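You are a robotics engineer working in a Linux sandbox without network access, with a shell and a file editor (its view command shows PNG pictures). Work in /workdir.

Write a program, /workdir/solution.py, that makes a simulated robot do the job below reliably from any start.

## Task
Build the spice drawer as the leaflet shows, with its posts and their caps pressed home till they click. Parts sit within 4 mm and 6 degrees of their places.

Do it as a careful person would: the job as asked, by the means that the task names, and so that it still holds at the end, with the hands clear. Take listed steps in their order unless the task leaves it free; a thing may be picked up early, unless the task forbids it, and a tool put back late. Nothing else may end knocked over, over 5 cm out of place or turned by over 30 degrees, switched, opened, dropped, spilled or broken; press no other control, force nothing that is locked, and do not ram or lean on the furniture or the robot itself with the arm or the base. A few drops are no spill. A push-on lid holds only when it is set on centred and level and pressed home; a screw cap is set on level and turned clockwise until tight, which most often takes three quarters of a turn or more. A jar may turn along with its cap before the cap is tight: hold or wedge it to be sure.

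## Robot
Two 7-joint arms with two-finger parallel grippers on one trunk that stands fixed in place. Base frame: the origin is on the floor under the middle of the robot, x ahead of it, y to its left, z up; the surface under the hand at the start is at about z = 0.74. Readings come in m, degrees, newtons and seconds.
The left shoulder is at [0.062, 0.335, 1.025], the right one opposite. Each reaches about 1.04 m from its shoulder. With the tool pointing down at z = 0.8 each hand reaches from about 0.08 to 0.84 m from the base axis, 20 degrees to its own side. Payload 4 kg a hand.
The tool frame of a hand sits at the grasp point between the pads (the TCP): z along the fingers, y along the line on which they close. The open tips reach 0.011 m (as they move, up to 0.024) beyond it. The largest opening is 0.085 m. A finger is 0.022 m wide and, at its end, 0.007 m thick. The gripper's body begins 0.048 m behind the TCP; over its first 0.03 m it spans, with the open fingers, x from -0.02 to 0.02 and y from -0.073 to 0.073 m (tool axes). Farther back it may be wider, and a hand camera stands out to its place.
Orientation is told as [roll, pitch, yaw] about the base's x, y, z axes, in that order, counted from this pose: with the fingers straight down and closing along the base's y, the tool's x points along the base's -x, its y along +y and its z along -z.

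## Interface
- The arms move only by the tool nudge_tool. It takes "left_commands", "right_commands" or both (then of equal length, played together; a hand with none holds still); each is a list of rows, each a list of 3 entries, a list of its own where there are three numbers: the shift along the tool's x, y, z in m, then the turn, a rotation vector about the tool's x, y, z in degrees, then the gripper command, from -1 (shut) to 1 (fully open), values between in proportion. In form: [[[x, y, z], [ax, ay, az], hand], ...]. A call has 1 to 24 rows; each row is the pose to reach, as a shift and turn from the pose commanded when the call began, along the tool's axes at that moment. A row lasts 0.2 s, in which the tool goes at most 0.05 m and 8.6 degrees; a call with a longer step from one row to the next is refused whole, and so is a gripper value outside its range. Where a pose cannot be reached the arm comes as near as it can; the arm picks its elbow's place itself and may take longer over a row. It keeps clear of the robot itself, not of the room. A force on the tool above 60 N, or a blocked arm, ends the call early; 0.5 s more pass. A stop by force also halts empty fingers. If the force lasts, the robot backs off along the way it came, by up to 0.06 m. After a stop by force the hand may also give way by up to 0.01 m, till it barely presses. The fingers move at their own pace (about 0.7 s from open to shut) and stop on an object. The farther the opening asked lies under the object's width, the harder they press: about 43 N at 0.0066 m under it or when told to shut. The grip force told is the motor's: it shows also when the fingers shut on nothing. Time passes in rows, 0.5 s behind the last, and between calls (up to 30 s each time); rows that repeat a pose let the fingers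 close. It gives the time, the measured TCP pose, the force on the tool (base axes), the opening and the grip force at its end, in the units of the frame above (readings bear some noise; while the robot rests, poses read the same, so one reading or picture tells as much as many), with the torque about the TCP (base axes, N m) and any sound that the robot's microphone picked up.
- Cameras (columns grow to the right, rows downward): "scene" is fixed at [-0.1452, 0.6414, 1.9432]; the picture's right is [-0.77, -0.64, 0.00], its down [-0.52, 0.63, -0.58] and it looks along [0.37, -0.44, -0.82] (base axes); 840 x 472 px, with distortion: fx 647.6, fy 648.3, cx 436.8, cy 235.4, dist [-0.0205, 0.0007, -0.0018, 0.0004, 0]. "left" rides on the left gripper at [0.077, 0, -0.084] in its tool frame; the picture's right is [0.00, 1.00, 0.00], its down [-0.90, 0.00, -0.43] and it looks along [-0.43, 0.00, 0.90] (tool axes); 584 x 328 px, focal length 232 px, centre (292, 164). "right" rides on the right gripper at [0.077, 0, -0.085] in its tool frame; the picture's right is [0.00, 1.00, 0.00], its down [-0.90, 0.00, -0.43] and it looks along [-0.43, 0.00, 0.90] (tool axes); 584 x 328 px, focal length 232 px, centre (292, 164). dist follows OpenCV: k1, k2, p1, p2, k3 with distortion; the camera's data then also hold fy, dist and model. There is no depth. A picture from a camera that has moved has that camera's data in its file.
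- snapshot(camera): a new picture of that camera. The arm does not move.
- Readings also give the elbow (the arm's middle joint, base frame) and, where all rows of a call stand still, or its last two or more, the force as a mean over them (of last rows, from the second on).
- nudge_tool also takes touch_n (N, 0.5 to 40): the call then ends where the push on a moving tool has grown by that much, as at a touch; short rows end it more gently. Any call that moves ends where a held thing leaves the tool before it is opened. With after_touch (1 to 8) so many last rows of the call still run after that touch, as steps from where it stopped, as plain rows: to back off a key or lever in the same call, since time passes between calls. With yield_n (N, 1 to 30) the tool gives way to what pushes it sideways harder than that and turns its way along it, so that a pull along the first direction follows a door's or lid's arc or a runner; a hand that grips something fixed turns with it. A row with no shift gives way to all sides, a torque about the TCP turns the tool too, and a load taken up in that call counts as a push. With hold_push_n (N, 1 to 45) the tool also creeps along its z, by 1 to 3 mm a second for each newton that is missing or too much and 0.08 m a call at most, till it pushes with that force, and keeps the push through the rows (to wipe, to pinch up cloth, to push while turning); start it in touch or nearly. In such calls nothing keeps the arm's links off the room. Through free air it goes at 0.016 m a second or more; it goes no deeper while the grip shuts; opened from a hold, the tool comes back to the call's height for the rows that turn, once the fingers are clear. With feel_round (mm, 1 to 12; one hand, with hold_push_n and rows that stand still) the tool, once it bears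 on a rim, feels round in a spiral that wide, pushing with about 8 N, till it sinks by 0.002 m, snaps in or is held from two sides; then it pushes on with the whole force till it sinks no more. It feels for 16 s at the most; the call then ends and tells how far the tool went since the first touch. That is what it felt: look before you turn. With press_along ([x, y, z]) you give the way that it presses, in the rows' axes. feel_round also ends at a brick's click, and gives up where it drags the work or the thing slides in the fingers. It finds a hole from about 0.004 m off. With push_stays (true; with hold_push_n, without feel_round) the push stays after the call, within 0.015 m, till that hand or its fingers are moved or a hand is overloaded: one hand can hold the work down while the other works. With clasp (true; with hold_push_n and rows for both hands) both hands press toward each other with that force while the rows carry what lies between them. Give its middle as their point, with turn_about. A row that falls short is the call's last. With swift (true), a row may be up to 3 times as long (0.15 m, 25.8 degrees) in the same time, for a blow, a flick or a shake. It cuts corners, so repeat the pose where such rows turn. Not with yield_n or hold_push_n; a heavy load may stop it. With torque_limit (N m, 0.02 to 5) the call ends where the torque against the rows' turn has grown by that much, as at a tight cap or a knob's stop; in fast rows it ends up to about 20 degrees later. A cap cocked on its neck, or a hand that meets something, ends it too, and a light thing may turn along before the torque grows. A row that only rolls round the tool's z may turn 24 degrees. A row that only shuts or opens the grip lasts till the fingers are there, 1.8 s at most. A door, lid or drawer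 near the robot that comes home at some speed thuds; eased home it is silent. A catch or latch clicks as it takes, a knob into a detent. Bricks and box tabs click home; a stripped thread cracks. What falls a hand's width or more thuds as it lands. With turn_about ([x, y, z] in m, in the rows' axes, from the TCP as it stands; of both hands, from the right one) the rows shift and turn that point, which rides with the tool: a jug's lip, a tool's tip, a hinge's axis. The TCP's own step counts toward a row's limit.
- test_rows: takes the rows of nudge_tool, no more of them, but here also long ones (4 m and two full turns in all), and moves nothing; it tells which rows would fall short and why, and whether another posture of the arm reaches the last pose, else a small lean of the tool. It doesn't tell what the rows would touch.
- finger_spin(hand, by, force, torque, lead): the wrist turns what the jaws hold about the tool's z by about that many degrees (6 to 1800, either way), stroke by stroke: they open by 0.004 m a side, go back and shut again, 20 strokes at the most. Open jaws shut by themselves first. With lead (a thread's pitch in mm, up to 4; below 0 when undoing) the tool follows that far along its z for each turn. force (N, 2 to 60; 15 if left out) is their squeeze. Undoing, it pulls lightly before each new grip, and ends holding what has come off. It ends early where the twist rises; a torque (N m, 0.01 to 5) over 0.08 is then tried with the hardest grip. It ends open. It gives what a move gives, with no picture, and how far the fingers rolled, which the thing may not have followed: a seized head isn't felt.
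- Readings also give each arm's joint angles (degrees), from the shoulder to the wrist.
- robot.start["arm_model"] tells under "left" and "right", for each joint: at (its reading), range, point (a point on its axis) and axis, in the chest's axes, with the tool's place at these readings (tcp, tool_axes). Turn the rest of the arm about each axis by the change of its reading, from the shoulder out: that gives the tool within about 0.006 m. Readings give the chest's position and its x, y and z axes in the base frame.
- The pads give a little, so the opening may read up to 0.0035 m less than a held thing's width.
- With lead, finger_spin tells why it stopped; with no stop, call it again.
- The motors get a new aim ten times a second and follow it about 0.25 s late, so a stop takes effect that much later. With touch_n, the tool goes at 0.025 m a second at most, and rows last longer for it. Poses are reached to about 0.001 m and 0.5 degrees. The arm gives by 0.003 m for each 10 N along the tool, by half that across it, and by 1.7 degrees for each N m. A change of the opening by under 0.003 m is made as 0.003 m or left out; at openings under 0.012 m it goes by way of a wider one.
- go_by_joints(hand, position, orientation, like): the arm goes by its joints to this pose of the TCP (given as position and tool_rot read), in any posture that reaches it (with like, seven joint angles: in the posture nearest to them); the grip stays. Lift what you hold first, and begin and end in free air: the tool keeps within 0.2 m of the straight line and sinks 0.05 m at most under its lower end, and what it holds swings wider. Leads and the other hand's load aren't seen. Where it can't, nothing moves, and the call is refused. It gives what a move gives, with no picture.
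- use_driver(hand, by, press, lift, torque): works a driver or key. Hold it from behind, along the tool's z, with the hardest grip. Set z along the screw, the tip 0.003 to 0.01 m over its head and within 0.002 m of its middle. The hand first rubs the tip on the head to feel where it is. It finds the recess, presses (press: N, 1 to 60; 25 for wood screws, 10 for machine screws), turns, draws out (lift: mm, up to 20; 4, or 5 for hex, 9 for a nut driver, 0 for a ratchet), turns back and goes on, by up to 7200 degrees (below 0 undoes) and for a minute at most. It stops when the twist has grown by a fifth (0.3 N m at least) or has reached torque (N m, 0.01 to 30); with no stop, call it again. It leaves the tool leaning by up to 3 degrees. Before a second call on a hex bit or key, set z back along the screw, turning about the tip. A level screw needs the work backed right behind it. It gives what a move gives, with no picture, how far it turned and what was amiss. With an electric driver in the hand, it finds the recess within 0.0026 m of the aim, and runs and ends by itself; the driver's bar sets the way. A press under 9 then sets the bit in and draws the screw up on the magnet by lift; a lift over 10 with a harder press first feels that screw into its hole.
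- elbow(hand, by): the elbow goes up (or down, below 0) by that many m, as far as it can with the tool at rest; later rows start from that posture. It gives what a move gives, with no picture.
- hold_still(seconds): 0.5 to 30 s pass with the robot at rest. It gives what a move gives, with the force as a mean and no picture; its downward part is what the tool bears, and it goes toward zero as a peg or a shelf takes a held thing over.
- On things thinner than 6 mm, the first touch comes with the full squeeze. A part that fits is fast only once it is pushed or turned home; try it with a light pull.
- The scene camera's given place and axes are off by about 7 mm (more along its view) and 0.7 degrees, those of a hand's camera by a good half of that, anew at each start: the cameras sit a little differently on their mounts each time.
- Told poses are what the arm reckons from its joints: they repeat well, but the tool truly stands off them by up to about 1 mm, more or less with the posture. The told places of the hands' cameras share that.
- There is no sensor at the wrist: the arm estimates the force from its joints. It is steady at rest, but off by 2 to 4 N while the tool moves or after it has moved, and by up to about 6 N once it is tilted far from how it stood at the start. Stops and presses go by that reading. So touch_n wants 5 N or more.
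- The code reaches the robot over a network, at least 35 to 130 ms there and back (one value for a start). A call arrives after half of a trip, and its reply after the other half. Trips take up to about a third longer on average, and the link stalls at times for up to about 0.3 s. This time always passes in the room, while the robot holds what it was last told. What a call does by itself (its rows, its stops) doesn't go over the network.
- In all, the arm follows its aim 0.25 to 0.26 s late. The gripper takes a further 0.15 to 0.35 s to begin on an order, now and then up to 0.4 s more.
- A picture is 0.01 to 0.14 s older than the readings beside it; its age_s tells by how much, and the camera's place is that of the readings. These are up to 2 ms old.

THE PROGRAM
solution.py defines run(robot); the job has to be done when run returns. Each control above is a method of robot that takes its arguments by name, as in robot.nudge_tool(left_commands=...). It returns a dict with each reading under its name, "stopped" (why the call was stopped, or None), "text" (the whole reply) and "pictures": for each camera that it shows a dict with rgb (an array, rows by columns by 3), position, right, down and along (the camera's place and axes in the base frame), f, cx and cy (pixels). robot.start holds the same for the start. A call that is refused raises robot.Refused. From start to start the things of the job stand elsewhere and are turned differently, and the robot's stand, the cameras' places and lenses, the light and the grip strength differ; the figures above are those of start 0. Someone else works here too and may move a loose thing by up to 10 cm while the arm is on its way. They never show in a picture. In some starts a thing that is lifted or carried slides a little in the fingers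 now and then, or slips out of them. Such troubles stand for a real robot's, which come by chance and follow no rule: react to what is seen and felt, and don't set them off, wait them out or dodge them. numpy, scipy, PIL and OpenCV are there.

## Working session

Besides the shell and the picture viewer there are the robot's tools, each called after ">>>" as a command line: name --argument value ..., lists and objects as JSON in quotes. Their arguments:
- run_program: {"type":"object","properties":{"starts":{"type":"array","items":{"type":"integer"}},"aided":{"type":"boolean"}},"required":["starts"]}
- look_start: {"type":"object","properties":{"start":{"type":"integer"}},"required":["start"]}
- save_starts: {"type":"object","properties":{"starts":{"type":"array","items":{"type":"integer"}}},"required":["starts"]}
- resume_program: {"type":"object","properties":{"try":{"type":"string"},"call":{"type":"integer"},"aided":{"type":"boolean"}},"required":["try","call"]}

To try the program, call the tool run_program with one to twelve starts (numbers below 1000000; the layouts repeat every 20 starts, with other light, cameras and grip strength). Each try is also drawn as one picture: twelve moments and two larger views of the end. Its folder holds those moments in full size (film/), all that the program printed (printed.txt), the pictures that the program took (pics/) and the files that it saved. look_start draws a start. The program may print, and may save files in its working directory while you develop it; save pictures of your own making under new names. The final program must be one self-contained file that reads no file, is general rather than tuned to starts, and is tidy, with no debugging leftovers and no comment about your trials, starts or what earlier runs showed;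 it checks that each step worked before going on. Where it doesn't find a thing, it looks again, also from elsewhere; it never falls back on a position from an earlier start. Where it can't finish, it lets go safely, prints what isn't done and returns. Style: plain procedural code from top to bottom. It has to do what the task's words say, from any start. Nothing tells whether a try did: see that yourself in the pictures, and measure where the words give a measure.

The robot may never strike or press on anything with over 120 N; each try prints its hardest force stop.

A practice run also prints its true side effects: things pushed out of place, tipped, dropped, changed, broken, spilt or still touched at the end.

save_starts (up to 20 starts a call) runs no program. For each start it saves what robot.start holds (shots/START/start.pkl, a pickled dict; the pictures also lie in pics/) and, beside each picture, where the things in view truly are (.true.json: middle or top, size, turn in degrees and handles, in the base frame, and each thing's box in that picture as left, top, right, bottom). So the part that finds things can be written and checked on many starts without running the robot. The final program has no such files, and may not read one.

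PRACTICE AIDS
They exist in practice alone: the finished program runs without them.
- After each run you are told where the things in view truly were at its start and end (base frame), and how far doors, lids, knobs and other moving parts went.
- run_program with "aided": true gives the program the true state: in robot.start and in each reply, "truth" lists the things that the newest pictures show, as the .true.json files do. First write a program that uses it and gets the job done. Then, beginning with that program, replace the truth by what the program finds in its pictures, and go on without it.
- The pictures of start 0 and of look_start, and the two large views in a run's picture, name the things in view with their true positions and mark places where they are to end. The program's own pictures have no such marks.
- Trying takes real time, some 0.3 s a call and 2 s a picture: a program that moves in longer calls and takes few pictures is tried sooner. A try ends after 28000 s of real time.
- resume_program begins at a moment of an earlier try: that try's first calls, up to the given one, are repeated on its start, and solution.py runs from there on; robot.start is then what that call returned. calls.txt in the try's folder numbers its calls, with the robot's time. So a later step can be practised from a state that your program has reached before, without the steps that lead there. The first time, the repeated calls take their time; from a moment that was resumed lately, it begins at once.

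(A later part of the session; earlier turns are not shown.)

```bash
cd /workdir; cat src/e_planning.py
```

```text
# ---------------------------------------------------------------- planning

SAFE_Z = 0.87  # above everything that stands on the table
CAP_SEAT = 81.5


def slot(x, y, z=0, yaw=0):
    return flat_pose(x * MM, y * MM, z * MM, yaw)


STEPS = [  # the leaflet's steps, with the places in the bottom's frame; the front is at -y
    ("post", [slot(a * HOLE_X, b * HOLE_Y) for a, b in CORNERS]),
    ("front", [slot(0, -HOLE_Y)]),
    ("back", [slot(0, HOLE_Y, yaw=180)]),
    ("side", [slot(a * HOLE_X, 0, yaw=90) for a in (-1, 1)]),
    ("short divider", [slot(a * PITCH, 0, yaw=90) for a in (-1, 0, 1)]),
    ("long divider", [slot(0, 0)]),
    ("long rail", [slot(0, b * HOLE_Y, 66) for b in (-1, 1)]),
    ("short rail", [slot(a * HOLE_X, 0, 66, 90) for a in (-1, 1)]),
    ("cap", [slot(a * HOLE_X, b * HOLE_Y, CAP_SEAT) for a, b in CORNERS]),
]


def turns_alike(kind):
    """The turns about the vertical that leave a part as it is."""
    count = {"post": 4, "cap": 4, "front": 1, "back": 1}.get(kind, 2)
    return [pose(turn=(0, 0, 360 * index / count)) for index in range(count)]


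def cloud_below(points):
    """The points and all below them: what a hand can meet that comes from above."""
    drops = np.arange(0, points[:, 2].max() - TABLE_Z, 8 * MM)
    cloud = (points - drops[:, None, None] * [0, 0, 1]).reshape(-1, 3)
    return cloud[cloud[:, 2] > TABLE_Z]


def obstacles(parts):
    clouds = [cloud_below(transform(part.place, part.shape.outline)) for part in parts]
    return np.vstack([np.zeros((0, 3)), *clouds, *world.fixed])


def rack_under(part):
    """Points on the rack that holds a post or panel."""
    half = part.shape.high[0] / MM
    rack = [box(21, 21, (0, 22))] if part.kind == "post" else [
        box(half - 20, 20, (0, 4)), *(box((a * (half - 46), a * (half - 30)), 20, (0, 24)) for a in (-1, 1))]
    foot = flat_pose(*part.place[:2, 3], TABLE_Z, yaw_of(part.place))
    return cloud_below(transform(foot, box_edges(rack, shares_for_touching)[0]))


def clearance(tool, opening, cloud):
    points = transform(inverse(tool), cloud)
    points = points[(np.abs(points[:, :2]) < [0.125, 0.095]).all(1) & (points[:, 2] < 0.04)]
    return box_distance(points, hand_boxes(opening)).min() if len(points) else 0.015


def lowest_of_hand(tool, opening):
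    corners = box_edges(hand_boxes(opening), lambda length: np.arange(2.0))[0]
    return transform(tool, corners)[:, 2].min()


def aloft(tool, grasp):
    """The tool raised until the part in its grasp is above everything else."""
    return raised(tool, SAFE_Z - transform(tool @ inverse(grasp.tool), grasp.shape.outline)[:, 2].min())


def grasps_on(part):
    """Ways to take a part from above: the tool in the part's frame, the width, and a cost."""
    axes = [part.place[:3, index] for index in range(3) if abs(part.place[2, index]) < 0.7]
    body = np.array([part.shape.low, part.shape.high])
    if part.kind in ("front", "back"):
        body = LONG_WALL
    corners = transform(part.place, body)
    middle, (floor, top) = corners.mean(0), sorted(corners[:, 2])
    grasps = []
    for along, across in (axes, axes[::-1]):
        length, width = (abs((corners[1] - corners[0]) @ axis) for axis in (along, across))
        if width > 0.07:
            continue
        offsets = [each for each in (0, 32.5, -32.5, 55, -55) if abs(each) * MM < 0.3 * length]
        depths = {"post": [36], "front": [21]}.get(part.kind, [32, 24, 17] if top - floor > 0.04 else [24])
        for way, offset, depth, tilt in product((along, -along), offsets, depths, range(-45, 56, 10)):
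            lean = np.radians(tilt)
            tip = max(top - depth * MM, floor + 2 * MM) + FINGER_HALF_WIDTH * abs(np.sin(lean))
            forward = offset * MM + np.tan(lean) * (top - tip) / 2
            tool = tool_pose([*(middle + forward * way)[:2], tip], np.degrees(np.arctan2(*way[1::-1])), tilt)
            tool = inverse(part.place) @ tool @ pose((0, 0, -finger_reach(width)))
            cost = ((offset - 5) / 60) ** 2 + (depths[0] - depth) / 20
            grasps.append(SimpleNamespace(tool=tool, width=width, cost=cost, shape=part.shape))
    return grasps


def pose_cost(hand, tool, grasp, best_tilt):
    """How awkward it is for the arm to bring the tool down to this pose."""
    tilt = np.degrees(np.arctan2(tool[2, 0], -tool[2, 2]))
    if abs(tilt) > 60 or abs(tool[2, 1]) > 0.3:
        return np.inf
    strain = strain_at(hand, tool)
    if np.isfinite(strain):
        strain = max(strain, strain_at(hand, aloft(tool, grasp)))
    return strain + ((tilt - best_tilt) / 35) ** 2 + max(-tilt, 0) / 10


def room_for(tool, grasp, cloud):
    """The opening with which the hand fits in here, and a cost for a tight fit."""
    for margin in (8 * MM, 4 * MM):
        gap = clearance(tool, grasp.width + 2 * margin, cloud)
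        if gap > 3 * MM and lowest_of_hand(tool, grasp.width + 2 * margin) > TABLE_Z + MM:
            return grasp.width + 2 * margin, max(1 - gap / (10 * MM), 0) + (8 * MM - margin) / (4 * MM)
    return None, np.inf


def fingers_fit(grasp):
    """Whether nothing but the pads meets the part itself."""
    own = transform(inverse(grasp.tool), grasp.shape.outline)
    distances = box_distance(own, hand_boxes(grasp.width + MM))
    return distances[:, :2].min() > 0 and distances[:, 2:].min() > 0.4 * MM


def leaning(tool, width, lean):
    """The tool rolled about the finger tips; the fingers right the part as they close."""
    tips = pose((0, 0, finger_reach(width)))
    return raised(tool @ tips @ pose(turn=(lean, 0, 0)) @ inverse(tips),
                  (width / 2 + 15 * MM) * abs(np.sin(np.radians(lean))))


def pick_options(part):
    """The grasps that the arms can reach, each with its hand."""
    options = []
    leans = (0, -12, 12) if "rail" in part.kind else (0,)
    for hand, grasp, lean in product(HANDS, grasps_on(part), leans):
        source = leaning(part.place @ grasp.tool, grasp.width, lean)
        cost = grasp.cost + abs(lean) / 3 + pose_cost(hand, source, grasp, 10)
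        if cost < 12:
            options.append(SimpleNamespace(hand=hand, grasp=grasp, lean=lean, source=source, cost=cost))
    return options


def plan_move(part, target, cloud, options=None):
    """The cheapest way for one hand to take a part to the target, or None."""
    best_tilt = 10 if part.kind in ("post", "cap") else 15
    plans = []
    for option, turn in product(pick_options(part) if options is None else options, turns_alike(part.kind)):
        tool = target @ turn @ option.grasp.tool
        cost = option.cost + pose_cost(option.hand, tool, option.grasp, best_tilt)
        if cost < 14:
            cost += gap_between(option.source, tool)[1] / 360
            plans.append(SimpleNamespace(**{**vars(option), "cost": cost}, turn=turn))
    best = None
    for plan in sorted(plans, key=lambda plan: plan.cost):
        if best and plan.cost > best.cost:
            break
        if not fingers_fit(plan.grasp):
            continue
        plan.opening, at_source = room_for(plan.source, plan.grasp, cloud)
        if plan.opening:
            plan.release, at_target = room_for(target @ plan.turn @ plan.grasp.tool, plan.grasp, cloud)
            plan.cost += at_source + at_target
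            if plan.release and (not best or plan.cost < best.cost):
                best = plan
    return best


def loose(kind=None):
    return [part for part in world.parts if not part.built and kind in (None, part.kind)]


def all_but(part):
    return [other for other in world.parts if other is not part]


def best_plan(part, targets, cloud):
    options = pick_options(part)
    plans = [plan for target in targets if (plan := plan_move(part, target, cloud, options))]
    return min(plans, key=lambda plan: plan.cost, default=None)


def cost_later(part):
    """What it will cost to build a part in, once the steps before it are done."""
    order = [kind for kind, _ in STEPS]
    step = order.index(part.kind)
    others = [new_part(kind, world.site @ place) for kind, places in STEPS[:step] for place in places]
    others += [other for other in loose() if order.index(other.kind) >= step and other is not part]
    bottom = new_part("bottom", world.site)
    own = transform(inverse(world.site) @ part.place, part.shape.outline)
    if box_distance(own, bottom.shape.hull).min() < 8 * MM:
        return np.inf
    targets = [world.site @ place for place in STEPS[step][1]]
    plan = best_plan(part, targets, obstacles([bottom, *others]))
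    return plan.cost if plan else np.inf


def room_under(shape, place):
    """How far the part would be from all that is not bare table."""
    cells = np.int32((transform(place, shape.outline[::5])[:, :2] - world.region[0]) / CELL)
    cells = np.clip(cells, 0, np.array(world.room.shape[::-1]) - 1)
    return world.room[cells[:, 1], cells[:, 0]].min()


def plan_parking(part, targets):
    """A spot on the table that the part can be taken to, and easily on to a target from."""
    cloud = obstacles(all_but(part))
    drawer = [new_part(kind, world.site @ place) for kind, places in STEPS[:1] + STEPS[6:8] for place in places]
    later = np.vstack([cloud, obstacles(drawer)])
    spots = np.argwhere(world.room[::20, ::20] > 0.02)[:, ::-1] * 20 * CELL + world.region[0]
    effort = np.linalg.norm(spots - part.place[:2, 3], axis=1) + np.linalg.norm(
        np.abs(spots) - [0.48, 0.3], axis=1)
    options, best, tried = pick_options(part), None, 0
    for spot, yaw in product(spots[effort.argsort()], range(0, 360 // len(turns_alike(part.kind)), 45)):
        place = flat_pose(*spot, TABLE_Z - part.shape.low[2], yaw)
        near = transform(inverse(place), later[np.linalg.norm(later[:, :2] - spot, axis=1) < 0.2])
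        if room_under(part.shape, place) < 12 * MM or (
                len(near) and box_distance(near, part.shape.hull).min() < 30 * MM):
            continue
        first = plan_move(part, place, cloud, options)
        second = first and best_plan(new_part(part.kind, place), targets, later)
        if second and (not best or first.cost + second.cost < best[0]):
            best = first.cost + second.cost, place, first
        tried += 1
        if tried > 300 or best and best[0] < min(option.cost for option in options) + 1 + tried / 10:
            break
    return best and best[1:]


def choose_site():
    """Where the drawer has to be for all walls to be in reach: as near as can be to where it is."""
    bottom = world.parts[0]
    walls = [(part, pick_options(part), places) for kind, places in STEPS[1:4] for part in loose(kind)[:1]]
    cloud = obstacles([part for part in loose() if part.shape.high[2] > 0.03])
    sites = []
    for pull, turn in sorted(product((0, 15, 30, 44), (0, -5, 5, -10, 10)),
                             key=lambda move: move[0] + 5 * abs(move[1])):
        site = shifted(bottom.place, (-pull * MM, 0, 0)) @ pose(turn=(0, 0, turn))
        if sites and box_distance(transform(inverse(site), cloud), bottom.shape.hull).min() < 8 * MM:
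            continue
        plans = [plan_move(part, site @ place, cloud[:0], options)
                 for part, options, places in walls for place in places]
        costs = [plan.cost if plan else 20 for plan in plans]
        sites.append((sum(costs), site))
        if max(costs, default=0) < 2.5:
            return site
    return min(sites, key=lambda entry: entry[0])[1]


def arm_points(hand, tool):
    """Points along the arm that holds its tool so."""
    shoulder, lengths = world.arms[hand]
    wrist = tool[:3, 3] - lengths[2] * tool[:3, 2]
    elbow = (shoulder + wrist) / 2 + [0, 0.1 * SIDE[hand], 0.25]
    return np.vstack([np.linspace(elbow, wrist, 6), np.linspace(wrist, tool[:3, 3], 6),
                      transform(tool, CAMERA_IN_TOOL)])


def blur_from(hand, tool, part, worker):
    """How vaguely the camera of this tool would show how the part sits in the worker's fingers."""
    last = world.last_view[hand]
    view = SimpleNamespace(**vars(last))
    view.told = tool @ inverse(last.tool) @ last.told
    view.hands = [(tool, hand_boxes(WIDE_OPEN)[:11]), (worker, hand_boxes(opening_of(OTHER[hand])))]
    points, directions = visible_edges(view, [(part.shape, part.place)], blockers_but(part))
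    if len(points) < 20:
        return np.inf
    _, normals, jacobian = edge_geometry(view, points, directions, worker)
    rows = np.einsum("ni,nij->nj", normals, jacobian)[:, [0, 2, 4]] * [1, 1, 1 / np.radians(part.shape.high.max())]
    return np.sqrt(len(part.shape.points) * np.trace(np.linalg.inv(rows.T @ rows + np.eye(3)))) / (5 * MM)


def arm_gap(hand, tool):
    """How far the arm would be from the other one."""
    others = arm_points(OTHER[hand], world.aim[OTHER[hand]])
    return np.linalg.norm(arm_points(hand, tool)[:, None] - others, axis=2).min()


def watching_poses(hand, part):
    """Where the free hand can watch the other one at work, best first."""
    middle, worker, choices = middle_of(part), world.aim[OTHER[hand]], []
    for bearing, (out, up), lean, heading in product(
            range(0, 360, 30), ((0.21, 0.15), (0.28, 0.17), (0.26, 0.26)), (25, 50), range(0, 360, 45)):
        stand = flat_pose(*middle, bearing) @ pose((out, 0, up), (0, lean, 0))
        tool = stand @ tool_pose((0, 0, 0), heading, 10) @ pose(-CAMERA_IN_TOOL)
        if tool[2, 3] < SAFE_Z + 0.02 or tool[0, 3] < 0.2 or (gap := arm_gap(hand, tool)) < 0.16:
            continue
        if (strain := strain_at(hand, tool)) < 1.5:
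            crossing = max((middle[1] - stand[1, 3]) * SIDE[hand], 0)
            choices.append((blur_from(hand, tool, part, worker) + strain / 2 + 5 * crossing + 10 * max(0.2 - gap, 0)
                            + gap_between(world.aim[hand], tool)[1] / 300, tool))
    cloud = obstacles(world.parts)
    for cost, tool in sorted(choices, key=lambda choice: choice[0])[:30]:
        way = line_to(world.aim[hand], tool, 0.05)
        if np.isfinite(cost) and clearance(tool, opening_of(hand), cloud) > 0.014 and all(
                arm_gap(hand, step) > 0.14 for step in way[len(way) // 3:]):
            debug("  watch", cost, tool[:3, 3])
            yield tool
```

```bash
cd /workdir; cat src/f_handling.py src/g_main.py
```

```text
# ---------------------------------------------------------------- handling

GUIDES = {  # how far above its seat a part meets each thing that guides it, in mm
    "post": [12], "front": [92], "back": [92], "side": [92], "short divider": [66, 59],
    "long divider": [66, 58, 29], "long rail": [26], "short rail": [26], "cap": [92 - CAP_SEAT]}
NUDGES = [  # along and across the part in mm, and about the vertical in mm at its ends
    (0, 0, 0), (0, 0, 0), (0, 1, 0), (0, -1, 0), (1, 0, 0), (-1, 0, 0), (0, 0, 1), (0, 0, -1),
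    (1.5, 1.5, 0), (-1.5, -1.5, 0), (1.5, -1.5, 0), (-1.5, 1.5, 0), (0, 2.2, 0), (0, -2.2, 0)]


def use_hand(hand):
    if world.busy not in (None, hand):
        go_to_rest(world.busy)
    world.busy = hand


def rise(hand, height):
    """Straight up, until the TCP is at this height."""
    if height > world.aim[hand][2, 3]:
        move(hand, raised(world.aim[hand], height - world.aim[hand][2, 3]), 0.02)


def beside(hand, tool):
    """A pose from which the camera sees the side of what is under the tool."""
    choices = [shifted(tool, side * 0.08 * tool[:3, 1] + [0, 0, 0.02]) for side in (-1, 1)]
    return min(choices, key=lambda choice: min(strain_at(hand, choice), 20) + 5 * choice[0, 3])


def confirm(part, views):
    result = refit(part, views, np.array([8, 5, 0, 4]) * MM)
    newest = refit(new_part(part.kind, result.place), views[-1:], np.zeros(4), part)
    debug("  confirm", part.kind, result.share, result.count, (result.place[:3, 3] - part.place[:3, 3]) * 1e3)
    if result.share < 0.4 or newest.count > 20 and newest.share < 0.3:
        debug("NOTE gone", result.share, newest.share)
        raise Trouble(f"the {part.kind} is not where it was")
    part.place = result.place


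def fit_drawer(view, near, spread):
    built = [part for part in world.parts if part.built]
    result = fit([(part.shape, part.place) for part in built], near, [view], blockers_but(*built),
                 [5 * MM, 5 * MM, 0, 0, 0, 1.5], spread, 1)
    debug("  drawer", view.hand, result.share, result.count, (result.motion @ near - near)[:3, 3] * 1e3, turn_of(result.motion))
    if result.share < 0.35:
        raise Trouble("the drawer is not where it was")
    return result.motion


def move_drawer(motion):
    for part in world.parts:
        if part.built:
            part.place = motion @ part.place


def refit_drawer(view, near):
    """Correct the drawer's pose to what this view shows."""
    move_drawer(fit_drawer(view, near, [3 * MM, 3 * MM, 1e-5, 1e-3, 1e-3, 1]))


def side_view(hand, near):
    """A view of the watching hand, with its camera's pose corrected to agree with the drawer."""
    view = take_view(hand)
    view.told = inverse(fit_drawer(view, near, [3 * MM, 3 * MM, MM, 0.1, 0.1, 1])) @ view.told
    return view


def check_grip(hand, grasp):
    if not grasp.width - 3.5 * MM < opening_of(hand) < grasp.width + 2 * MM:
        raise Trouble("the fingers do not hold the part")


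def pick(part, plan):
    hand, grasp = plan.hand, plan.grasp
    use_hand(hand)
    set_fingers(hand, plan.opening)
    above = aloft(plan.source, grasp)
    views = [look_from(hand, beside(hand, above))]
    confirm(part, views)
    travel(hand, above)
    views.append(take_view(hand))
    confirm(part, views)
    source = leaning(part.place @ grasp.tool, grasp.width, plan.lean)
    over = transform(part.place, part.shape.outline)[:, 2].max() + 35 * MM - source[2, 3]
    if not move(hand, raised(source, over), 0.005, touch=9):
        raise Trouble(f"something is in the way of the {part.kind}")
    confirm(part, views + [take_view(hand)])
    source = leaning(part.place @ grasp.tool, grasp.width, plan.lean)
    move(hand, raised(source, over))
    if not move(hand, raised(source, 8 * MM), 0.004, touch=9):
        raise Trouble(f"something is in the way of the {part.kind}")
    if not move(hand, source, 0.003, touch=7):
        move(hand, raised(world.aim[hand], 2.5 * MM + measured(hand)[2, 3] - world.aim[hand][2, 3]))
    set_fingers(hand, SHUT)
    check_grip(hand, grasp)
    miss = inverse(source) @ measured(hand)
    grasp.tool = grasp.tool @ pose(miss[:3, 3] * [1, 0, 1], turn_of(miss) * [0, 1, 0])
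    debug("  gripped", opening_of(hand) * 1e3, miss[:3, 3] * 1e3, turn_of(miss), force_on(hand))
    world.held = part, plan, part.place
    rise(hand, above[2, 3])
    check_grip(hand, grasp)


def fit_hold(part, plan, views, along, up, pitch):
    """Correct the part's pose in the fingers, searching so far in the plane of the pads."""
    tool = measured(plan.hand)
    pads = flat_pose(*transform(tool, np.array([0, 0, 8 * MM])), heading_of(tool))
    result = fit([(part.shape, part.place)], pads, views, blockers_but(part), [along, 0, up, 0, pitch, 0],
                 [2 * MM, 0.5 * MM, 2 * MM, 0.3, 0.5, 0.2], 5)
    step = inverse(pads) @ result.motion @ pads
    debug("  hold", result.share, result.count, step[:3, 3] * 1e3, turn_of(step))
    part.place = result.motion @ part.place
    plan.grasp.tool = inverse(part.place) @ tool
    return result.share


def look_at_hold(part, plan, near, guided=False):
    """See with both cameras where the drawer is and how the part sits in the fingers."""
    check_grip(plan.hand, plan.grasp)
    part.place = measured(plan.hand) @ inverse(plan.grasp.tool)
    own = take_view(plan.hand)
    refit_drawer(own, near)
    side = side_view(OTHER[plan.hand], near)
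    fit_hold(part, plan, [side], 0 if guided else 10 * MM, 10 * MM, 7)
    if fit_hold(part, plan, [own, side], 0 if guided else 3 * MM, 3 * MM, 1.5) < 0.35:
        raise Trouble(f"the {part.kind} has shifted in the fingers")
    note("hold", part)


def start_watching(hand, part):
    for tool in watching_poses(hand, part):
        try:
            return travel(hand, tool)
        except Trouble:
            go_to_rest(hand)
    raise Trouble("the free hand finds no place to look from")


def sink(hand, height, touch):
    """Straight down until the TCP is at this height or meets something. Tells how far off it ends."""
    for _ in range(2):
        move(hand, raised(world.aim[hand], height - measured(hand)[2, 3]), 0.003, touch)
        debug("  sunk", (measured(hand)[2, 3] - height) * 1e3, force_on(hand), world.reading[hand + "_moment"])
        if measured(hand)[2, 3] - height < 2.5 * MM:
            break
    return measured(hand)[2, 3] - height


def misfit(part, target):
    """How far the part's corners are from where they should be."""
    corners = np.array(list(product(*zip(part.shape.low, part.shape.high))))
    return np.linalg.norm(transform(part.place, corners) - transform(target, corners), axis=1).max()


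def lower(part, plan, place, nudge):
    """Bring the part down its guides, looking behind each one. Tells whether it reached its seat."""
    hand, bottom, guides = plan.hand, world.parts[0], np.array(GUIDES[part.kind]) * MM
    for _ in range(4):
        hover = raised(bottom.place @ place, guides[0] + 9 * MM)
        if not move(hand, hover @ plan.grasp.tool, 0.005, touch=9):
            raise Trouble(f"something is in the way of the {part.kind}")
        look_at_hold(part, plan, bottom.place @ place)
        if misfit(part, raised(bottom.place @ place, guides[0] + 9 * MM)) < 3 * MM:
            break
    along, across, turn = np.array(nudge) * MM
    target = bottom.place @ place @ pose((along, across, 0), (0, 0, np.degrees(turn / max(part.shape.high[0], 0.05))))
    move(hand, raised(target, guides[0] + 3 * MM) @ plan.grasp.tool)
    debug("  line")
    for level in [*np.maximum(guides - 6.5 * MM, 3 * MM), 0]:
        touch = 8 if level > guides[0] - 10 * MM else 12
        left = sink(hand, (target @ plan.grasp.tool)[2, 3] + level - MM * (level == 0), touch)
        if part.kind in ("post", "cap"):
            return left < 2.5 * MM
        look_at_hold(part, plan, target, guided=True)
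        debug("  level", level * 1e3, left * 1e3, misfit(part, raised(target, level)) * 1e3)
        if misfit(part, raised(target, level)) > 3.5 * MM:
            return False
    return True


def press(hand):
    """Push straight down, harder and harder, until it clicks."""
    spot = measured(hand)[:3, 3]
    for _ in range(24):
        if world.clicked or force_on(hand)[2] > 50:
            break
        drift = (measured(hand)[:3, 3] - spot) * [1, 1, 0]
        move(hand, shifted(world.aim[hand], -0.7 * drift - [0, 0, 2.5 * MM]))
        debug("  press", (measured(hand)[:3, 3] - spot) * 1e3, force_on(hand), world.clicked)
    move(hand, measured(hand))
    return world.clicked


def let_go(plan):
    hand = plan.hand
    set_fingers(hand, plan.release)
    world.held = None
    rise(hand, aloft(world.aim[hand], plan.grasp)[2, 3])


def insert(part, plan, place):
    """Carry the part to its place in the drawer, and set it in."""
    hand, watcher = plan.hand, OTHER[plan.hand]
    bottom, place = world.parts[0], place @ plan.turn
    clear = (GUIDES[part.kind][0] + 9) * MM
    travel(hand, aloft(bottom.place @ place @ plan.grasp.tool, plan.grasp))
    check_grip(hand, plan.grasp)
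    part.place = raised(bottom.place @ place, clear)
    start_watching(watcher, part)
    look_at_hold(part, plan, bottom.place @ place)
    world.clicked = False
    for nudge in NUDGES:
        if lower(part, plan, place, nudge) and (part.kind not in ("post", "cap") or press(hand)):
            break
        rise(hand, (bottom.place @ place @ plan.grasp.tool)[2, 3] + clear)
    else:
        raise Trouble(f"the {part.kind} does not go in")
    last = inverse(bottom.place @ place) @ measured(hand) @ inverse(plan.grasp.tool)
    let_go(plan)
    own = take_view(hand)
    part.place = bottom.place @ place
    refit_drawer(own, part.place)
    play = np.array([0, 0, 0] if part.kind in ("post", "cap") else [3, 0.6, 0]) * MM
    part.place = bottom.place @ place @ pose(np.clip(last[:3, 3], -play, play))
    result = refit(part, [own, side_view(watcher, part.place)], np.array([0, 1, 4, 1]) * MM)
    miss = inverse(bottom.place @ place) @ result.place
    debug("  placed", part.kind, result.share, result.count, miss[:3, 3] * 1e3, turn_of(miss), last[:3, 3] * 1e3)
    if result.share < 0.3 or np.abs(miss[1:3, 3]).max() > 3.5 * MM:
        raise Trouble(f"the {part.kind} does not sit in its place")
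    part.place = bottom.place @ place @ pose(np.clip(miss[:3, 3], -play, play))
    part.built = True
    note("placed", part)
    go_to_rest(watcher)


def set_down(part, plan, place):
    hand, place = plan.hand, place @ plan.turn
    travel(hand, aloft(place @ plan.grasp.tool, plan.grasp))
    check_grip(hand, plan.grasp)
    seat = place @ plan.grasp.tool
    move(hand, raised(seat, world.aim[hand][2, 3] - seat[2, 3]))
    if not move(hand, raised(seat, 8 * MM), 0.005, touch=9):
        raise Trouble("the table is not clear there")
    move(hand, raised(seat, -2 * MM), 0.002, touch=5)
    move(hand, raised(world.aim[hand], measured(hand)[2, 3] - world.aim[hand][2, 3]))
    let_go(plan)
    part.place = place


def park(part, targets):
    found = plan_parking(part, targets)
    if not found:
        raise Trouble(f"the {part.kind} cannot be reached")
    place, plan = found
    debug("park", part.kind, plan.hand, plan.cost, part.place[:2, 3], place[:2, 3], yaw_of(place))
    pick(part, plan)
    set_down(part, plan, place)


def pull_drawer():
    """Draw the bottom to its site by one of its posts."""
    bottom = world.parts[0]
    posts = [part for part in world.parts if part.built and part.kind == "post"]
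    motion = world.site @ inverse(bottom.place)
    plans = [(plan, post) for post in posts
             if (plan := plan_move(post, motion @ post.place, obstacles(all_but(post))))]
    plan, post = min(plans, key=lambda entry: entry[0].cost + 5 * entry[1].place[0, 3])
    hand = plan.hand
    use_hand(hand)
    set_fingers(hand, plan.opening)
    refit_drawer(look_from(hand, aloft(plan.source, plan.grasp)), post.place)
    source = post.place @ plan.grasp.tool
    if not move(hand, source, 0.005, touch=9):
        raise Trouble("something is in the way of the post")
    set_fingers(hand, SHUT)
    start = measured(hand)
    for step in line_to(world.aim[hand], world.site @ inverse(bottom.place) @ source, 0.008):
        move(hand, step, 0.002)
        debug("  pull", (measured(hand) - start)[:3, 3] * 1e3, turn_of(measured(hand) @ inverse(start)), force_on(hand), world.reading[hand + "_moment"])
        if np.linalg.norm(force_on(hand)) > 30:
            break
    move(hand, measured(hand))
    motion = measured(hand) @ inverse(start)
    moved = motion @ post.place
    motion = flat_pose(*moved[:2, 3], post.place[2, 3], yaw_of(moved)) @ inverse(post.place)
    for part in [bottom, *posts]:
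        part.place = motion @ part.place
    let_go(plan)
    refit_drawer(take_view(hand), post.place)
    world.site = bottom.place


# ---------------------------------------------------------------- the job


def take_stock():
    """Find the bottom, all parts, and what else is on the table."""
    go_to_rest("left")
    views = []
    for hand in HANDS[::-1]:
        place, seen = survey(hand)
        views += seen
    if place[0, 1] < 0:
        place = place @ pose(turn=(0, 0, 180))
    world.parts.append(new_part("bottom", place))
    world.parts[0].built = True
    region = place[:2, 3] + [[-0.32, -0.72], [0.4, 0.72]]
    for kind, count in COUNTS.items():
        floors = [TABLE_Z] if kind in ("long rail", "short rail", "cap") else [TABLE_Z, RACK_Z]
        for part in find_parts(kind, count, views, region, [upright(kind)], floors):
            if part.place[2, 3] + part.shape.low[2] > MAT_Z:
                world.fixed.append(rack_under(part))
    map_table(views, region)


def clear_site(kinds):
    """Park the parts that the growing drawer would be in the way of."""
    for part in loose():
        distance = box_distance(transform(inverse(world.site) @ part.place, part.shape.outline),
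                                SHAPES["bottom"].hull).min()
        if part.kind in kinds and distance < 0.1 and cost_later(part) > 3.5:
            park(part, [world.site @ place for place in dict(STEPS)[part.kind]])


def fitted_place(kind, place):
    """The dividers follow the ribs, wherever the front and the back have come to sit."""
    if "divider" not in kind:
        return place
    into = inverse(world.parts[0].place)
    front, back = ((into @ part.place)[0, 3] for part in world.parts if part.kind in ("front", "back"))
    turn = -np.degrees((back - front) / (2 * HOLE_Y * MM)) * (kind == "short divider")
    return shifted(place, ((front + back) / 2, 0, 0)) @ pose(turn=(0, 0, turn))


def look_again(point):
    """Look closely at the table round a point, and bring the list of loose parts up to date."""
    hand = "left" if point[1] > 0 else "right"
    use_hand(hand)
    set_fingers(hand, WIDE_OPEN)
    spot = np.array([*point[:2], TABLE_Z])
    views = [look_from(hand, looking_at(spot + [0.07 * a, 0.07 * b, 0], 0.32, -30 * SIDE[hand], 25))
             for a, b in CORNERS]
    for part in loose():
        if np.linalg.norm(middle_of(part)[:2] - point[:2]) < 0.18:
            try:
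                confirm(part, views)
            except Trouble:
                world.parts = all_but(part)
    for kind, count in COUNTS.items():
        if missing := count - sum(part.kind == kind for part in world.parts):
            for part in find_parts(kind, missing, views, region_round(spot, 0.28), rests(kind), FLOORS):
                debug("NOTE found", kind, part.place[:3, 3], part.place[2, :3], yaw_of(part.place))


def build_in(kind, place):
    place = fitted_place(kind, place)
    target = world.parts[0].place @ place
    if not loose(kind):
        raise Trouble(f"no {kind} is in sight")
    plans = [(plan, part) for part in loose(kind)
             if (plan := plan_move(part, target, obstacles(all_but(part))))]
    if not plans:
        park(loose(kind)[0], [target])
        return build_in(kind, place)
    plan, part = min(plans, key=lambda entry: entry[0].cost + 0.3 * (entry[0].hand != world.busy))
    debug("BUILD", kind, plan.hand, plan.cost, part.place[:2, 3], "to", target[:2, 3], "heading", heading_of(plan.source),
          "tilt", np.degrees(np.arctan2(plan.source[2, 0], -plan.source[2, 2])), plan.grasp.tool[:3, 3] * 1e3, plan.opening, plan.release)
    pick(part, plan)
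    insert(part, plan, place)


def start_up(robot):
    vars(world).update(robot=robot, reading=robot.start, clicked=False, parts=[], fixed=[], busy=None, held=None)
    world.aim = {hand: measured(hand) for hand in HANDS}
    world.asked = {hand: WIDE_OPEN for hand in HANDS}
    world.arms = {hand: arm_geometry(robot.start, hand) for hand in HANDS}
    world.camera_fix = {hand: np.eye(4) for hand in HANDS}
    world.white = {hand: np.float32([175, 158, 140]) for hand in HANDS}


def is_filled(kind, place):
    target = world.parts[0].place @ place
    return any(part.built and part.kind == kind and gap_between(part.place, target)[0] < 0.02 for part in world.parts)


def recover():
    hand = world.busy
    if world.held and opening_of(hand) > world.held[1].grasp.width - 3.5 * MM:
        raise RuntimeError("still holding")
    world.held = None
    set_fingers(hand, 0.04)
    rise(hand, 0.97)
    point = measured(hand)[:3, 3]
    go_to_rest(OTHER[hand])
    look_again(point)


def assemble():
    for kind, places in STEPS:
        if kind == "front" and gap_between(world.site, world.parts[0].place)[0] > 0.01:
            pull_drawer()
        for place in sorted(places, key=lambda place: -(world.site @ place)[0, 3]):
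            for attempt in range(3):
                if is_filled(kind, place):
                    break
                checkpoint()
                try:
                    build_in(kind, place)
                except Trouble as trouble:
                    debug("TROUBLE", str(trouble))
                    recover()
            if not is_filled(kind, place):
                raise Trouble("stuck at " + kind)
    go_to_rest(world.busy)


def job():
    take_stock()
    world.site = choose_site()
    debug("site", (world.site - world.parts[0].place)[:3, 3], yaw_of(world.site))
    clear_site(list(COUNTS)[1:])
    assemble()
```

```bash
cd /workdir; cat fnd.py dbg.py build.py mkres.py drop.py dr.py t32.py
```

```text
from core import *
from itertools import combinations

def straight_edges(view):
    """The rays to both ends of each straight edge in the picture."""
    logs = np.log(view.rgb + 25)
    detector = cv2.createLineSegmentDetector(scale=1.0, quant=1.5)
    found = []
    for channel in (100 * logs.mean(2) - 320, 250 * (logs[..., 0] - logs[..., 1]) + 100):
        lines = detector.detect(np.uint8(np.clip(cv2.GaussianBlur(channel, (0, 0), 0.8), 0, 255)))[0]
        found += [] if lines is None else list(lines.reshape(-1, 2, 2))
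    ends = np.array([line for line in found if np.linalg.norm(line[0] - line[1]) > 14]).reshape(-1, 2, 2)
    return np.dstack([(ends - view.centre) / view.focal, np.ones((len(ends), 2))]) @ camera_of(view)[:3, :3].T


def support_along(view, points, directions):
    """How clearly the view shows edges at these points (any array of them) that run these ways."""
    local = np.float32(transform(inverse(camera_of(view)), points))
    ways = np.float32(directions @ camera_of(view)[:3, :3])
    slope = local[..., :2] / np.maximum(local[..., 2:], MM)
    x, y = np.moveaxis(ways[..., :2] - slope * ways[..., 2:], -1, 0)
    pixels = (slope * view.focal + view.centre).reshape(-1, 2)
    rows = np.resize(pixels, (len(pixels) // 1000 + 1, 1000, 2))
    field = sample(view.edges, rows).reshape(-1, 2)[:len(pixels)].reshape(slope.shape)
    return (field[..., 0] * (y * y - x * x) - field[..., 1] * 2 * x * y) / (x * x + y * y + 0.01)


def lines_in_space(views):
    """The ends of the straight edges that several views agree on and that no known part explains."""
    seen = [(camera_of(view)[:3, 3], straight_edges(view)) for view in views]
    lines, scores = [], []
    for eye, rays in seen:
        eyes = np.vstack([np.tile(other, (len(each), 1)) for other, each in seen if each is not rays]) - eye
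        others = np.vstack([each for _, each in seen if each is not rays])
        planes = unit(np.cross(others[:, 0], others[:, 1]))
        offsets = (planes * eyes).sum(1)
        for pair in rays:
            ends = (offsets[:, None] / (planes @ pair.T + 1e-12))[..., None] * pair
            middles = ends.mean(1) - eyes
            ends = eye + ends[((np.cross(others[:, 0], middles) * np.cross(middles, others[:, 1])).sum(1) > 0)
                              & (np.abs(eye[2] + ends[..., 2] - TABLE_Z - 0.078) < 0.082).all(1)
                              & (np.abs(offsets) > 0.025)]
            if len(ends):
                points = np.linspace(ends[:, 0], ends[:, 1], 10, axis=1)[:, 1:-1]
                ways = unit(ends[:, 1:] - ends[:, :1])
                score = np.mean([support_along(view, points, ways) for view in views], axis=(0, 2))
                lines.append(ends[score.argmax()])
                scores.append(score.max())
    lines, scores, kept = np.reshape(lines, (-1, 2, 3)), np.array(scores), []
    for place, boxes in blockers_but():
        points = transform(inverse(place), np.linspace(lines[:, 0], lines[:, 1], 5).reshape(-1, 3))
        scores[(box_distance(points, boxes).min(1) < 2.5 * MM).reshape(5, -1).mean(0) > 0.7] = 0
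    while scores.max(initial=0) > 0.25:
        best = lines[scores.argmax()]
        kept.append(best)
        scores[(np.linalg.norm(np.cross(lines - best[0], unit(best[1] - best[0])), axis=2).max(1) < 2 * MM)
               & (np.linalg.norm(lines.mean(1) - best.mean(0), axis=1) < np.linalg.norm(best[1] - best[0]))] = 0
    return kept


def unit(vectors):
    return vectors / np.linalg.norm(vectors, axis=-1, keepdims=True)


def body_of(kind):
    """The plain box that gives a part its outline."""
    shape = SHAPES[kind]
    return {"front": LONG_WALL, "back": LONG_WALL, "post": shape.hull[0], "long rail": shape.hull[0],
            "short rail": shape.hull[0]}.get(kind, np.array([shape.low, shape.high]))


def outline_scores(half, places, views):
    """For each pose of a box about its middle, how well the edges that face the views match them."""
    points, directions = box_edges([np.array([-half, half])], lambda length: np.arange(0.1, 1, 0.2))
    faces = np.sign(points) * (1 - directions)
    turns, middles = places[:, :3, :3].transpose(0, 2, 1), places[:, None, :3, 3]
    weights = np.sqrt(directions @ half)
    total, count = 0, 0
    for view in views:
        eyes = np.einsum("nij,nkj->nki", turns, camera_of(view)[:3, 3] - middles)
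        facing = (faces * eyes > half).any(2) * weights
        total += (facing * support_along(view, points @ turns + middles, directions @ turns)).sum(1)
        count += facing.sum(1)
    return total / count


def boxes_on(line, half, views):
    """The best poses of a box, long along its x, that has this line as an edge; with their scores."""
    way = unit(line[1] - line[0])
    frame = pose(line.mean(0), Rotation.align_vectors(way, [1, 0, 0])[0].as_rotvec(degrees=True))
    rolls = np.tile(np.eye(4), (int(6.3 * np.linalg.norm(half[1:]) / (1.5 * MM)) + 12, 1, 1))
    rolls[:, :3, :3] = Rotation.from_euler("x", np.arange(len(rolls)) * 2 * np.pi / len(rolls)).as_matrix()
    places = np.concatenate([frame @ rolls @ pose(half * [0, 1, side]) for side in (-1, 1)])
    places = places[places[:, 2, 3] - np.abs(places[:, 2, 1:3]) @ half[1:] > TABLE_Z - 4 * MM]
    play = abs(half[0] - np.linalg.norm(line[1] - line[0]) / 2) + 6 * MM
    slides = np.array([pose((shift, 0, 0)) for shift in np.arange(-play, play, 1.5 * MM)])
    if not len(places):
        return []
    places = places[outline_scores(half, places, views).argsort()[-2:]]
    places = (places[:, None] @ slides).reshape(-1, 4, 4)
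    scores = outline_scores(half, places, views)
    return [(scores.max(), places[scores.argmax()])]


def settle(part, views, ignored=()):
    middle = part.place @ pose((part.shape.low + part.shape.high) / 2)
    result = refine([(part.shape, part.place)], middle, views, blockers_but(part, *ignored), np.zeros(6), [3 * MM] * 3 + [5] * 3)
    result.place = result.motion @ part.place
    return result


def find_anyhow(kind, lines, views, log=None):
    """A part of this kind in any pose, from the lines that could be its long edges."""
    body = body_of(kind)
    order = np.argsort(body[0] - body[1], kind="stable")
    half = (body[1] - body[0])[order] / 2
    into = pose(-body.mean(0))
    ways = [turn for turn in Rotation.create_group("O").as_matrix()
            if np.allclose(np.abs(turn @ (body[1] - body[0])), 2 * half)]
    flips = []
    for turn in ways:
        flips.append(np.eye(4)); flips[-1][:3, :3] = turn
    guesses = [entry for line in lines if 0.4 < np.linalg.norm(line[1] - line[0]) / half[0] < 2.4
               for entry in boxes_on(line, half, views)]
    plain = SimpleNamespace(kind=kind, shape=make_shape([np.array([-half, half])]))
    tried, fits = [], []
    for score, place in sorted(guesses, key=lambda entry: -entry[0]):
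        plain.place = place
        if len(tried) >= 12: break
        if any(overlaps(plain, other) for other in world.parts) or any(
                np.linalg.norm(place[:3, 3] - other[:3, 3]) < 2 * MM for other in tried):
            continue
        tried.append(place)
        fits.append(settle(plain, views)); fits[-1].score = score
    fits.sort(key=lambda each: -each.merit)
    best = []
    for each in fits[:3]:
        results = [settle(new_part(kind, each.place @ flip @ into), views) for flip in flips]
        best.append(max(results, key=lambda result: result.merit)); best[-1].all = sorted(round(r.merit) for r in results); best[-1].box = each
    return sorted(best, key=lambda result: -result.merit), len(guesses)
import pickle, traceback, sys, base64, zlib
LOG=[];PICS=[];TRUTH=[]
def note(tag,part):
    LOG.append(dict(tag=tag,kind=part.kind,place=part.place.copy(),time=world.reading['time'],n=len(PICS),truth=TRUTH[-1] if TRUTH else None))
def take_view(h):
    r=world.robot.snapshot(camera=h); pic=r['pictures'][h]
    if r.get('truth'): TRUTH.append(r['truth'])
    PICS.append(dict(hand=h,tag='',pic={**pic,'rgb':cv2.imencode('.png',np.uint8(pic['rgb']))[1]},read={k:v for k,v in world.reading.items() if k!='pictures'},truth=r.get('truth'),
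       parts=[(p.kind,p.place.copy(),p.built) for p in world.parts],held=world.held and (world.held[0].kind,world.held[1].hand,world.held[1].grasp.tool.copy())))
    return make_view(h,pic)
class Proxy:
    def __init__(s,robot,n=0): s.r=robot; s.start=robot.start; s.Refused=robot.Refused; s.n=n; s.f=open('replies.txt','w')
    def __getattr__(s,name):
        def call(**k):
            try: r=getattr(s.r,name)(**k)
            except s.Refused as e:
                s.n+=1; print(s.n,name,'REFUSED',str(e)[:200],file=s.f); raise
            s.n+=1
            if name!='snapshot':
                h=k.get('hand') or ('left' if 'left_commands' in k else 'right')
                heard=[l for l in r['text'].split('\n') if 'heard' in l]
                print(s.n,r['time'],name[:5],h,r[h+'_position'],r[h+'_force'],r[h+'_moment'],r[h+'_gripper_width'],r[h+'_finger_force'],r['stopped'] or '',*heard,file=s.f)
                if r['stopped'] and 'touch_n' not in k or any('snap' not in l for l in heard) or 'left the tool' in (r['stopped'] or ''): print('   !!',s.n,r['time'],r['stopped'],heard)
            return r
        return call
def checkpoint():
    d={k:v for k,v in vars(world).items() if k not in('robot','reading')}
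    d['last_view']={h:SimpleNamespace(**{**vars(v),'rgb':np.zeros(v.rgb.shape,np.uint8),'edges':None}) for h,v in world.last_view.items()}
    open('ck_%04d.pkl'%world.robot.n,'wb').write(zlib.compress(pickle.dumps(d))); print('CK',world.robot.n,world.reading['time'])
RESUME=None
def run(robot):
    np.set_printoptions(suppress=True,precision=2,linewidth=200)
    out=sys.stdout; sys.stdout=open('debug.txt','w'); msg='DONE'
    try:
        if RESUME:
            vars(world).update(pickle.loads(zlib.decompress(base64.b64decode(RESUME[1]))))
            world.robot=Proxy(robot,RESUME[0]); world.reading=robot.start
            for p in world.parts: p.shape=SHAPES[p.kind]
            if 'left_position' not in world.reading or True: take_reply(world.robot.hold_still(seconds=0.5))
            resumed()
        else:
            start_up(Proxy(robot)); job()
    except Exception as e:
        traceback.print_exc(file=sys.stdout); msg='FAILED '+repr(e)
    sys.stdout.close(); sys.stdout=out; world.robot.f.close()
    print(msg,sum(p.built for p in world.parts))
    pickle.dump(dict(log=PICS,notes=LOG,fix=world.camera_fix,white=world.white,start={k:v for k,v in robot.start.items() if k!='pictures'}),open('log.pkl','wb'))
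def resumed(): assemble()
import sys,glob
s=''.join(open(f).read() for f in sorted(glob.glob('src/[a-y]_*.py')))
open('core.py','w').write(s)
for t in sys.argv[1:]: s+='\n\n'+open(t).read()
open('solution.py','w').write(s)
# usage: mkres.py checkpoint.pkl [extra.py]
import sys,base64,subprocess,re
subprocess.run(['python3','build.py','dbg.py'])
n=int(re.findall(r'\d+',sys.argv[1])[-1])
s=open('solution.py').read()+'\nRESUME=(%d,%r)\n'%(n,base64.b64encode(open(sys.argv[1],'rb').read()))
if len(sys.argv)>2: s+=open(sys.argv[2]).read()
open('solution.py','w').write(s)
DROPS=[]
def ring(hand,spot):
    down=looking_at(np.zeros(3),0.3,-30*SIDE[hand],25)
    views=[look_from(hand,shifted(down,spot))]
    for b in np.radians(range(0,360,60)):
        views.append(look_from(hand,shifted(pose(turn=(20*np.cos(b),20*np.sin(b),0))@down,spot)))
    return views
def job():
    rng=np.random.default_rng(int(abs(world.reading['left_position'][0]*1e4+world.reading['right_position'][1]*1e6)))
    take_stock(); world.site=world.parts[0].place
    slots=[(k,p) for k,ps in STEPS for p in sorted(ps,key=lambda place: -(world.site @ place)[0, 3])]
    stage=rng.choice([0,2,4,4,6,8,11,12,14,16]); debug('STAGE',stage)
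    try:
        for k,p in slots[:stage]: build_in(k,p)
    except Trouble as t:
        debug('TROUBLE',str(t))
        if world.held and opening_of(world.busy)>0.002: return
        recover()
    n=0
    for k,p in slots:
        if is_filled(k,p) or n>=8: continue
        target=world.parts[0].place@p
        plans=[(plan,part) for part in loose(k) if (plan:=plan_move(part,target,obstacles(all_but(part))))]
        if not plans: continue
        plan,part=min(plans,key=lambda e:e[0].cost); hand=plan.hand
        try:
            pick(part,plan)
            goal=aloft(target@plan.turn@plan.grasp.tool,plan.grasp); start=world.aim[hand]
            f=rng.uniform(-0.2,1)
            if f<0: move(hand,raised(start,-0.085))
            else:
                steps=route(hand,start,goal); i=min(int(f*len(steps)),len(steps)-1)
                a=([start]+steps)[i]; line=line_to(a,steps[i],0.01)
                travel(hand,line[int((f*len(steps)-i)*(len(line)-1))])
        except Trouble as t:
            debug('TROUBLE',str(t)); f=9
        at=measured(hand)@inverse(plan.grasp.tool)
        set_fingers(hand,0.07); world.held=None; world.parts=all_but(part); n+=1
        rise(hand,0.97); set_fingers(hand,WIDE_OPEN)
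        first=len(PICS); ring(hand,np.array([*at[:2,3],TABLE_Z]))
        LOG.append(dict(tag='drop',kind=k,at=at,f=f,first=first,last=len(PICS),fixed=list(world.fixed)))
        debug('DROP',k,f,at[:3,3]); checkpoint()
from lg import *
def drops(pat='runs/018_*'):
    for d in sorted(glob.glob(pat)):
        D=load(d)
        for j,n in enumerate([n for n in D['notes'] if n['tag']=='drop']): yield d[-2:]+'.%d'%j,D,n
if __name__=='__main__':
    ims=[]
    for name,D,n in drops():
        v=view_of(D,n['first']); im=(255*(v.rgb[:,:,::-1]/255)**0.75).astype(np.uint8)[20:290,110:470].copy()
        cv2.putText(im,name+' '+n['kind'],(3,14),0,0.5,(0,255,255),1); ims.append(im)
    ims+=[ims[0]*0]*(-len(ims)%5)
    rows=[np.hstack(ims[i:i+5]) for i in range(0,len(ims),5)]
    cv2.imwrite('o.png',np.vstack(rows[:4])); cv2.imwrite('o1.png',np.vstack(rows[4:]))
from dr import *
from fnd import *
from off import KIND
ims=[];out={}
for name,D,n in drops(sys.argv[1]):
    if sys.argv[2:] and name not in sys.argv[2:]: continue
    V=[view_of(D,i) for i in range(n['first'],n['last'])]
    if name[-1]=='0': known=[]
    for k,p in known: world.parts.append(new_part(k,p))
    t=time.time(); L=lines_in_space(V); t1=time.time()
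    R,g=find_anyhow(n['kind'],L,V)
    print(name,n['kind'],len(L),g,'%.1f+%.1fs'%(t1-t,time.time()-t1),end=' ')
    im=draw(V[1],[],1)
    if R:
        r=R[0]; p=new_part(n['kind'],r.place); c=middle_of(p); known.append((p.kind,r.place))
        T=[t for v in V for t in v.e['truth'] or [] if KIND.get(t['name'],t['name'])==p.kind]
        e=min([np.linalg.norm(c-t['centre']) for t in T],default=9)
        print('err %.1f'%(e*1e3),'up',r.place[2,:3],'score %.2f share %.2f n %d'%(r.box.score,r.share,r.count),r.all[-4:],[round(x.merit) for x in R[1:]])
        im=draw(V[1],[(p.shape,p.place)],2,blockers_but())[::1,::1]
    else: print(); im=draw(V[1],[],2)
    im=cv2.resize(im[40:580,220:940],(450,338),interpolation=cv2.INTER_AREA); cv2.putText(im,name+' '+n['kind'],(3,14),0,0.5,(0,255,255),1); ims.append(im)
ims+=[ims[0]*0]*(-len(ims)%4)
cv2.imwrite('o_%s.png'%sys.argv[1][-6:].replace('*','').replace('[','').replace(']',''),np.vstack([np.hstack(ims[i:i+4]) for i in range(0,len(ims),4)]))
```

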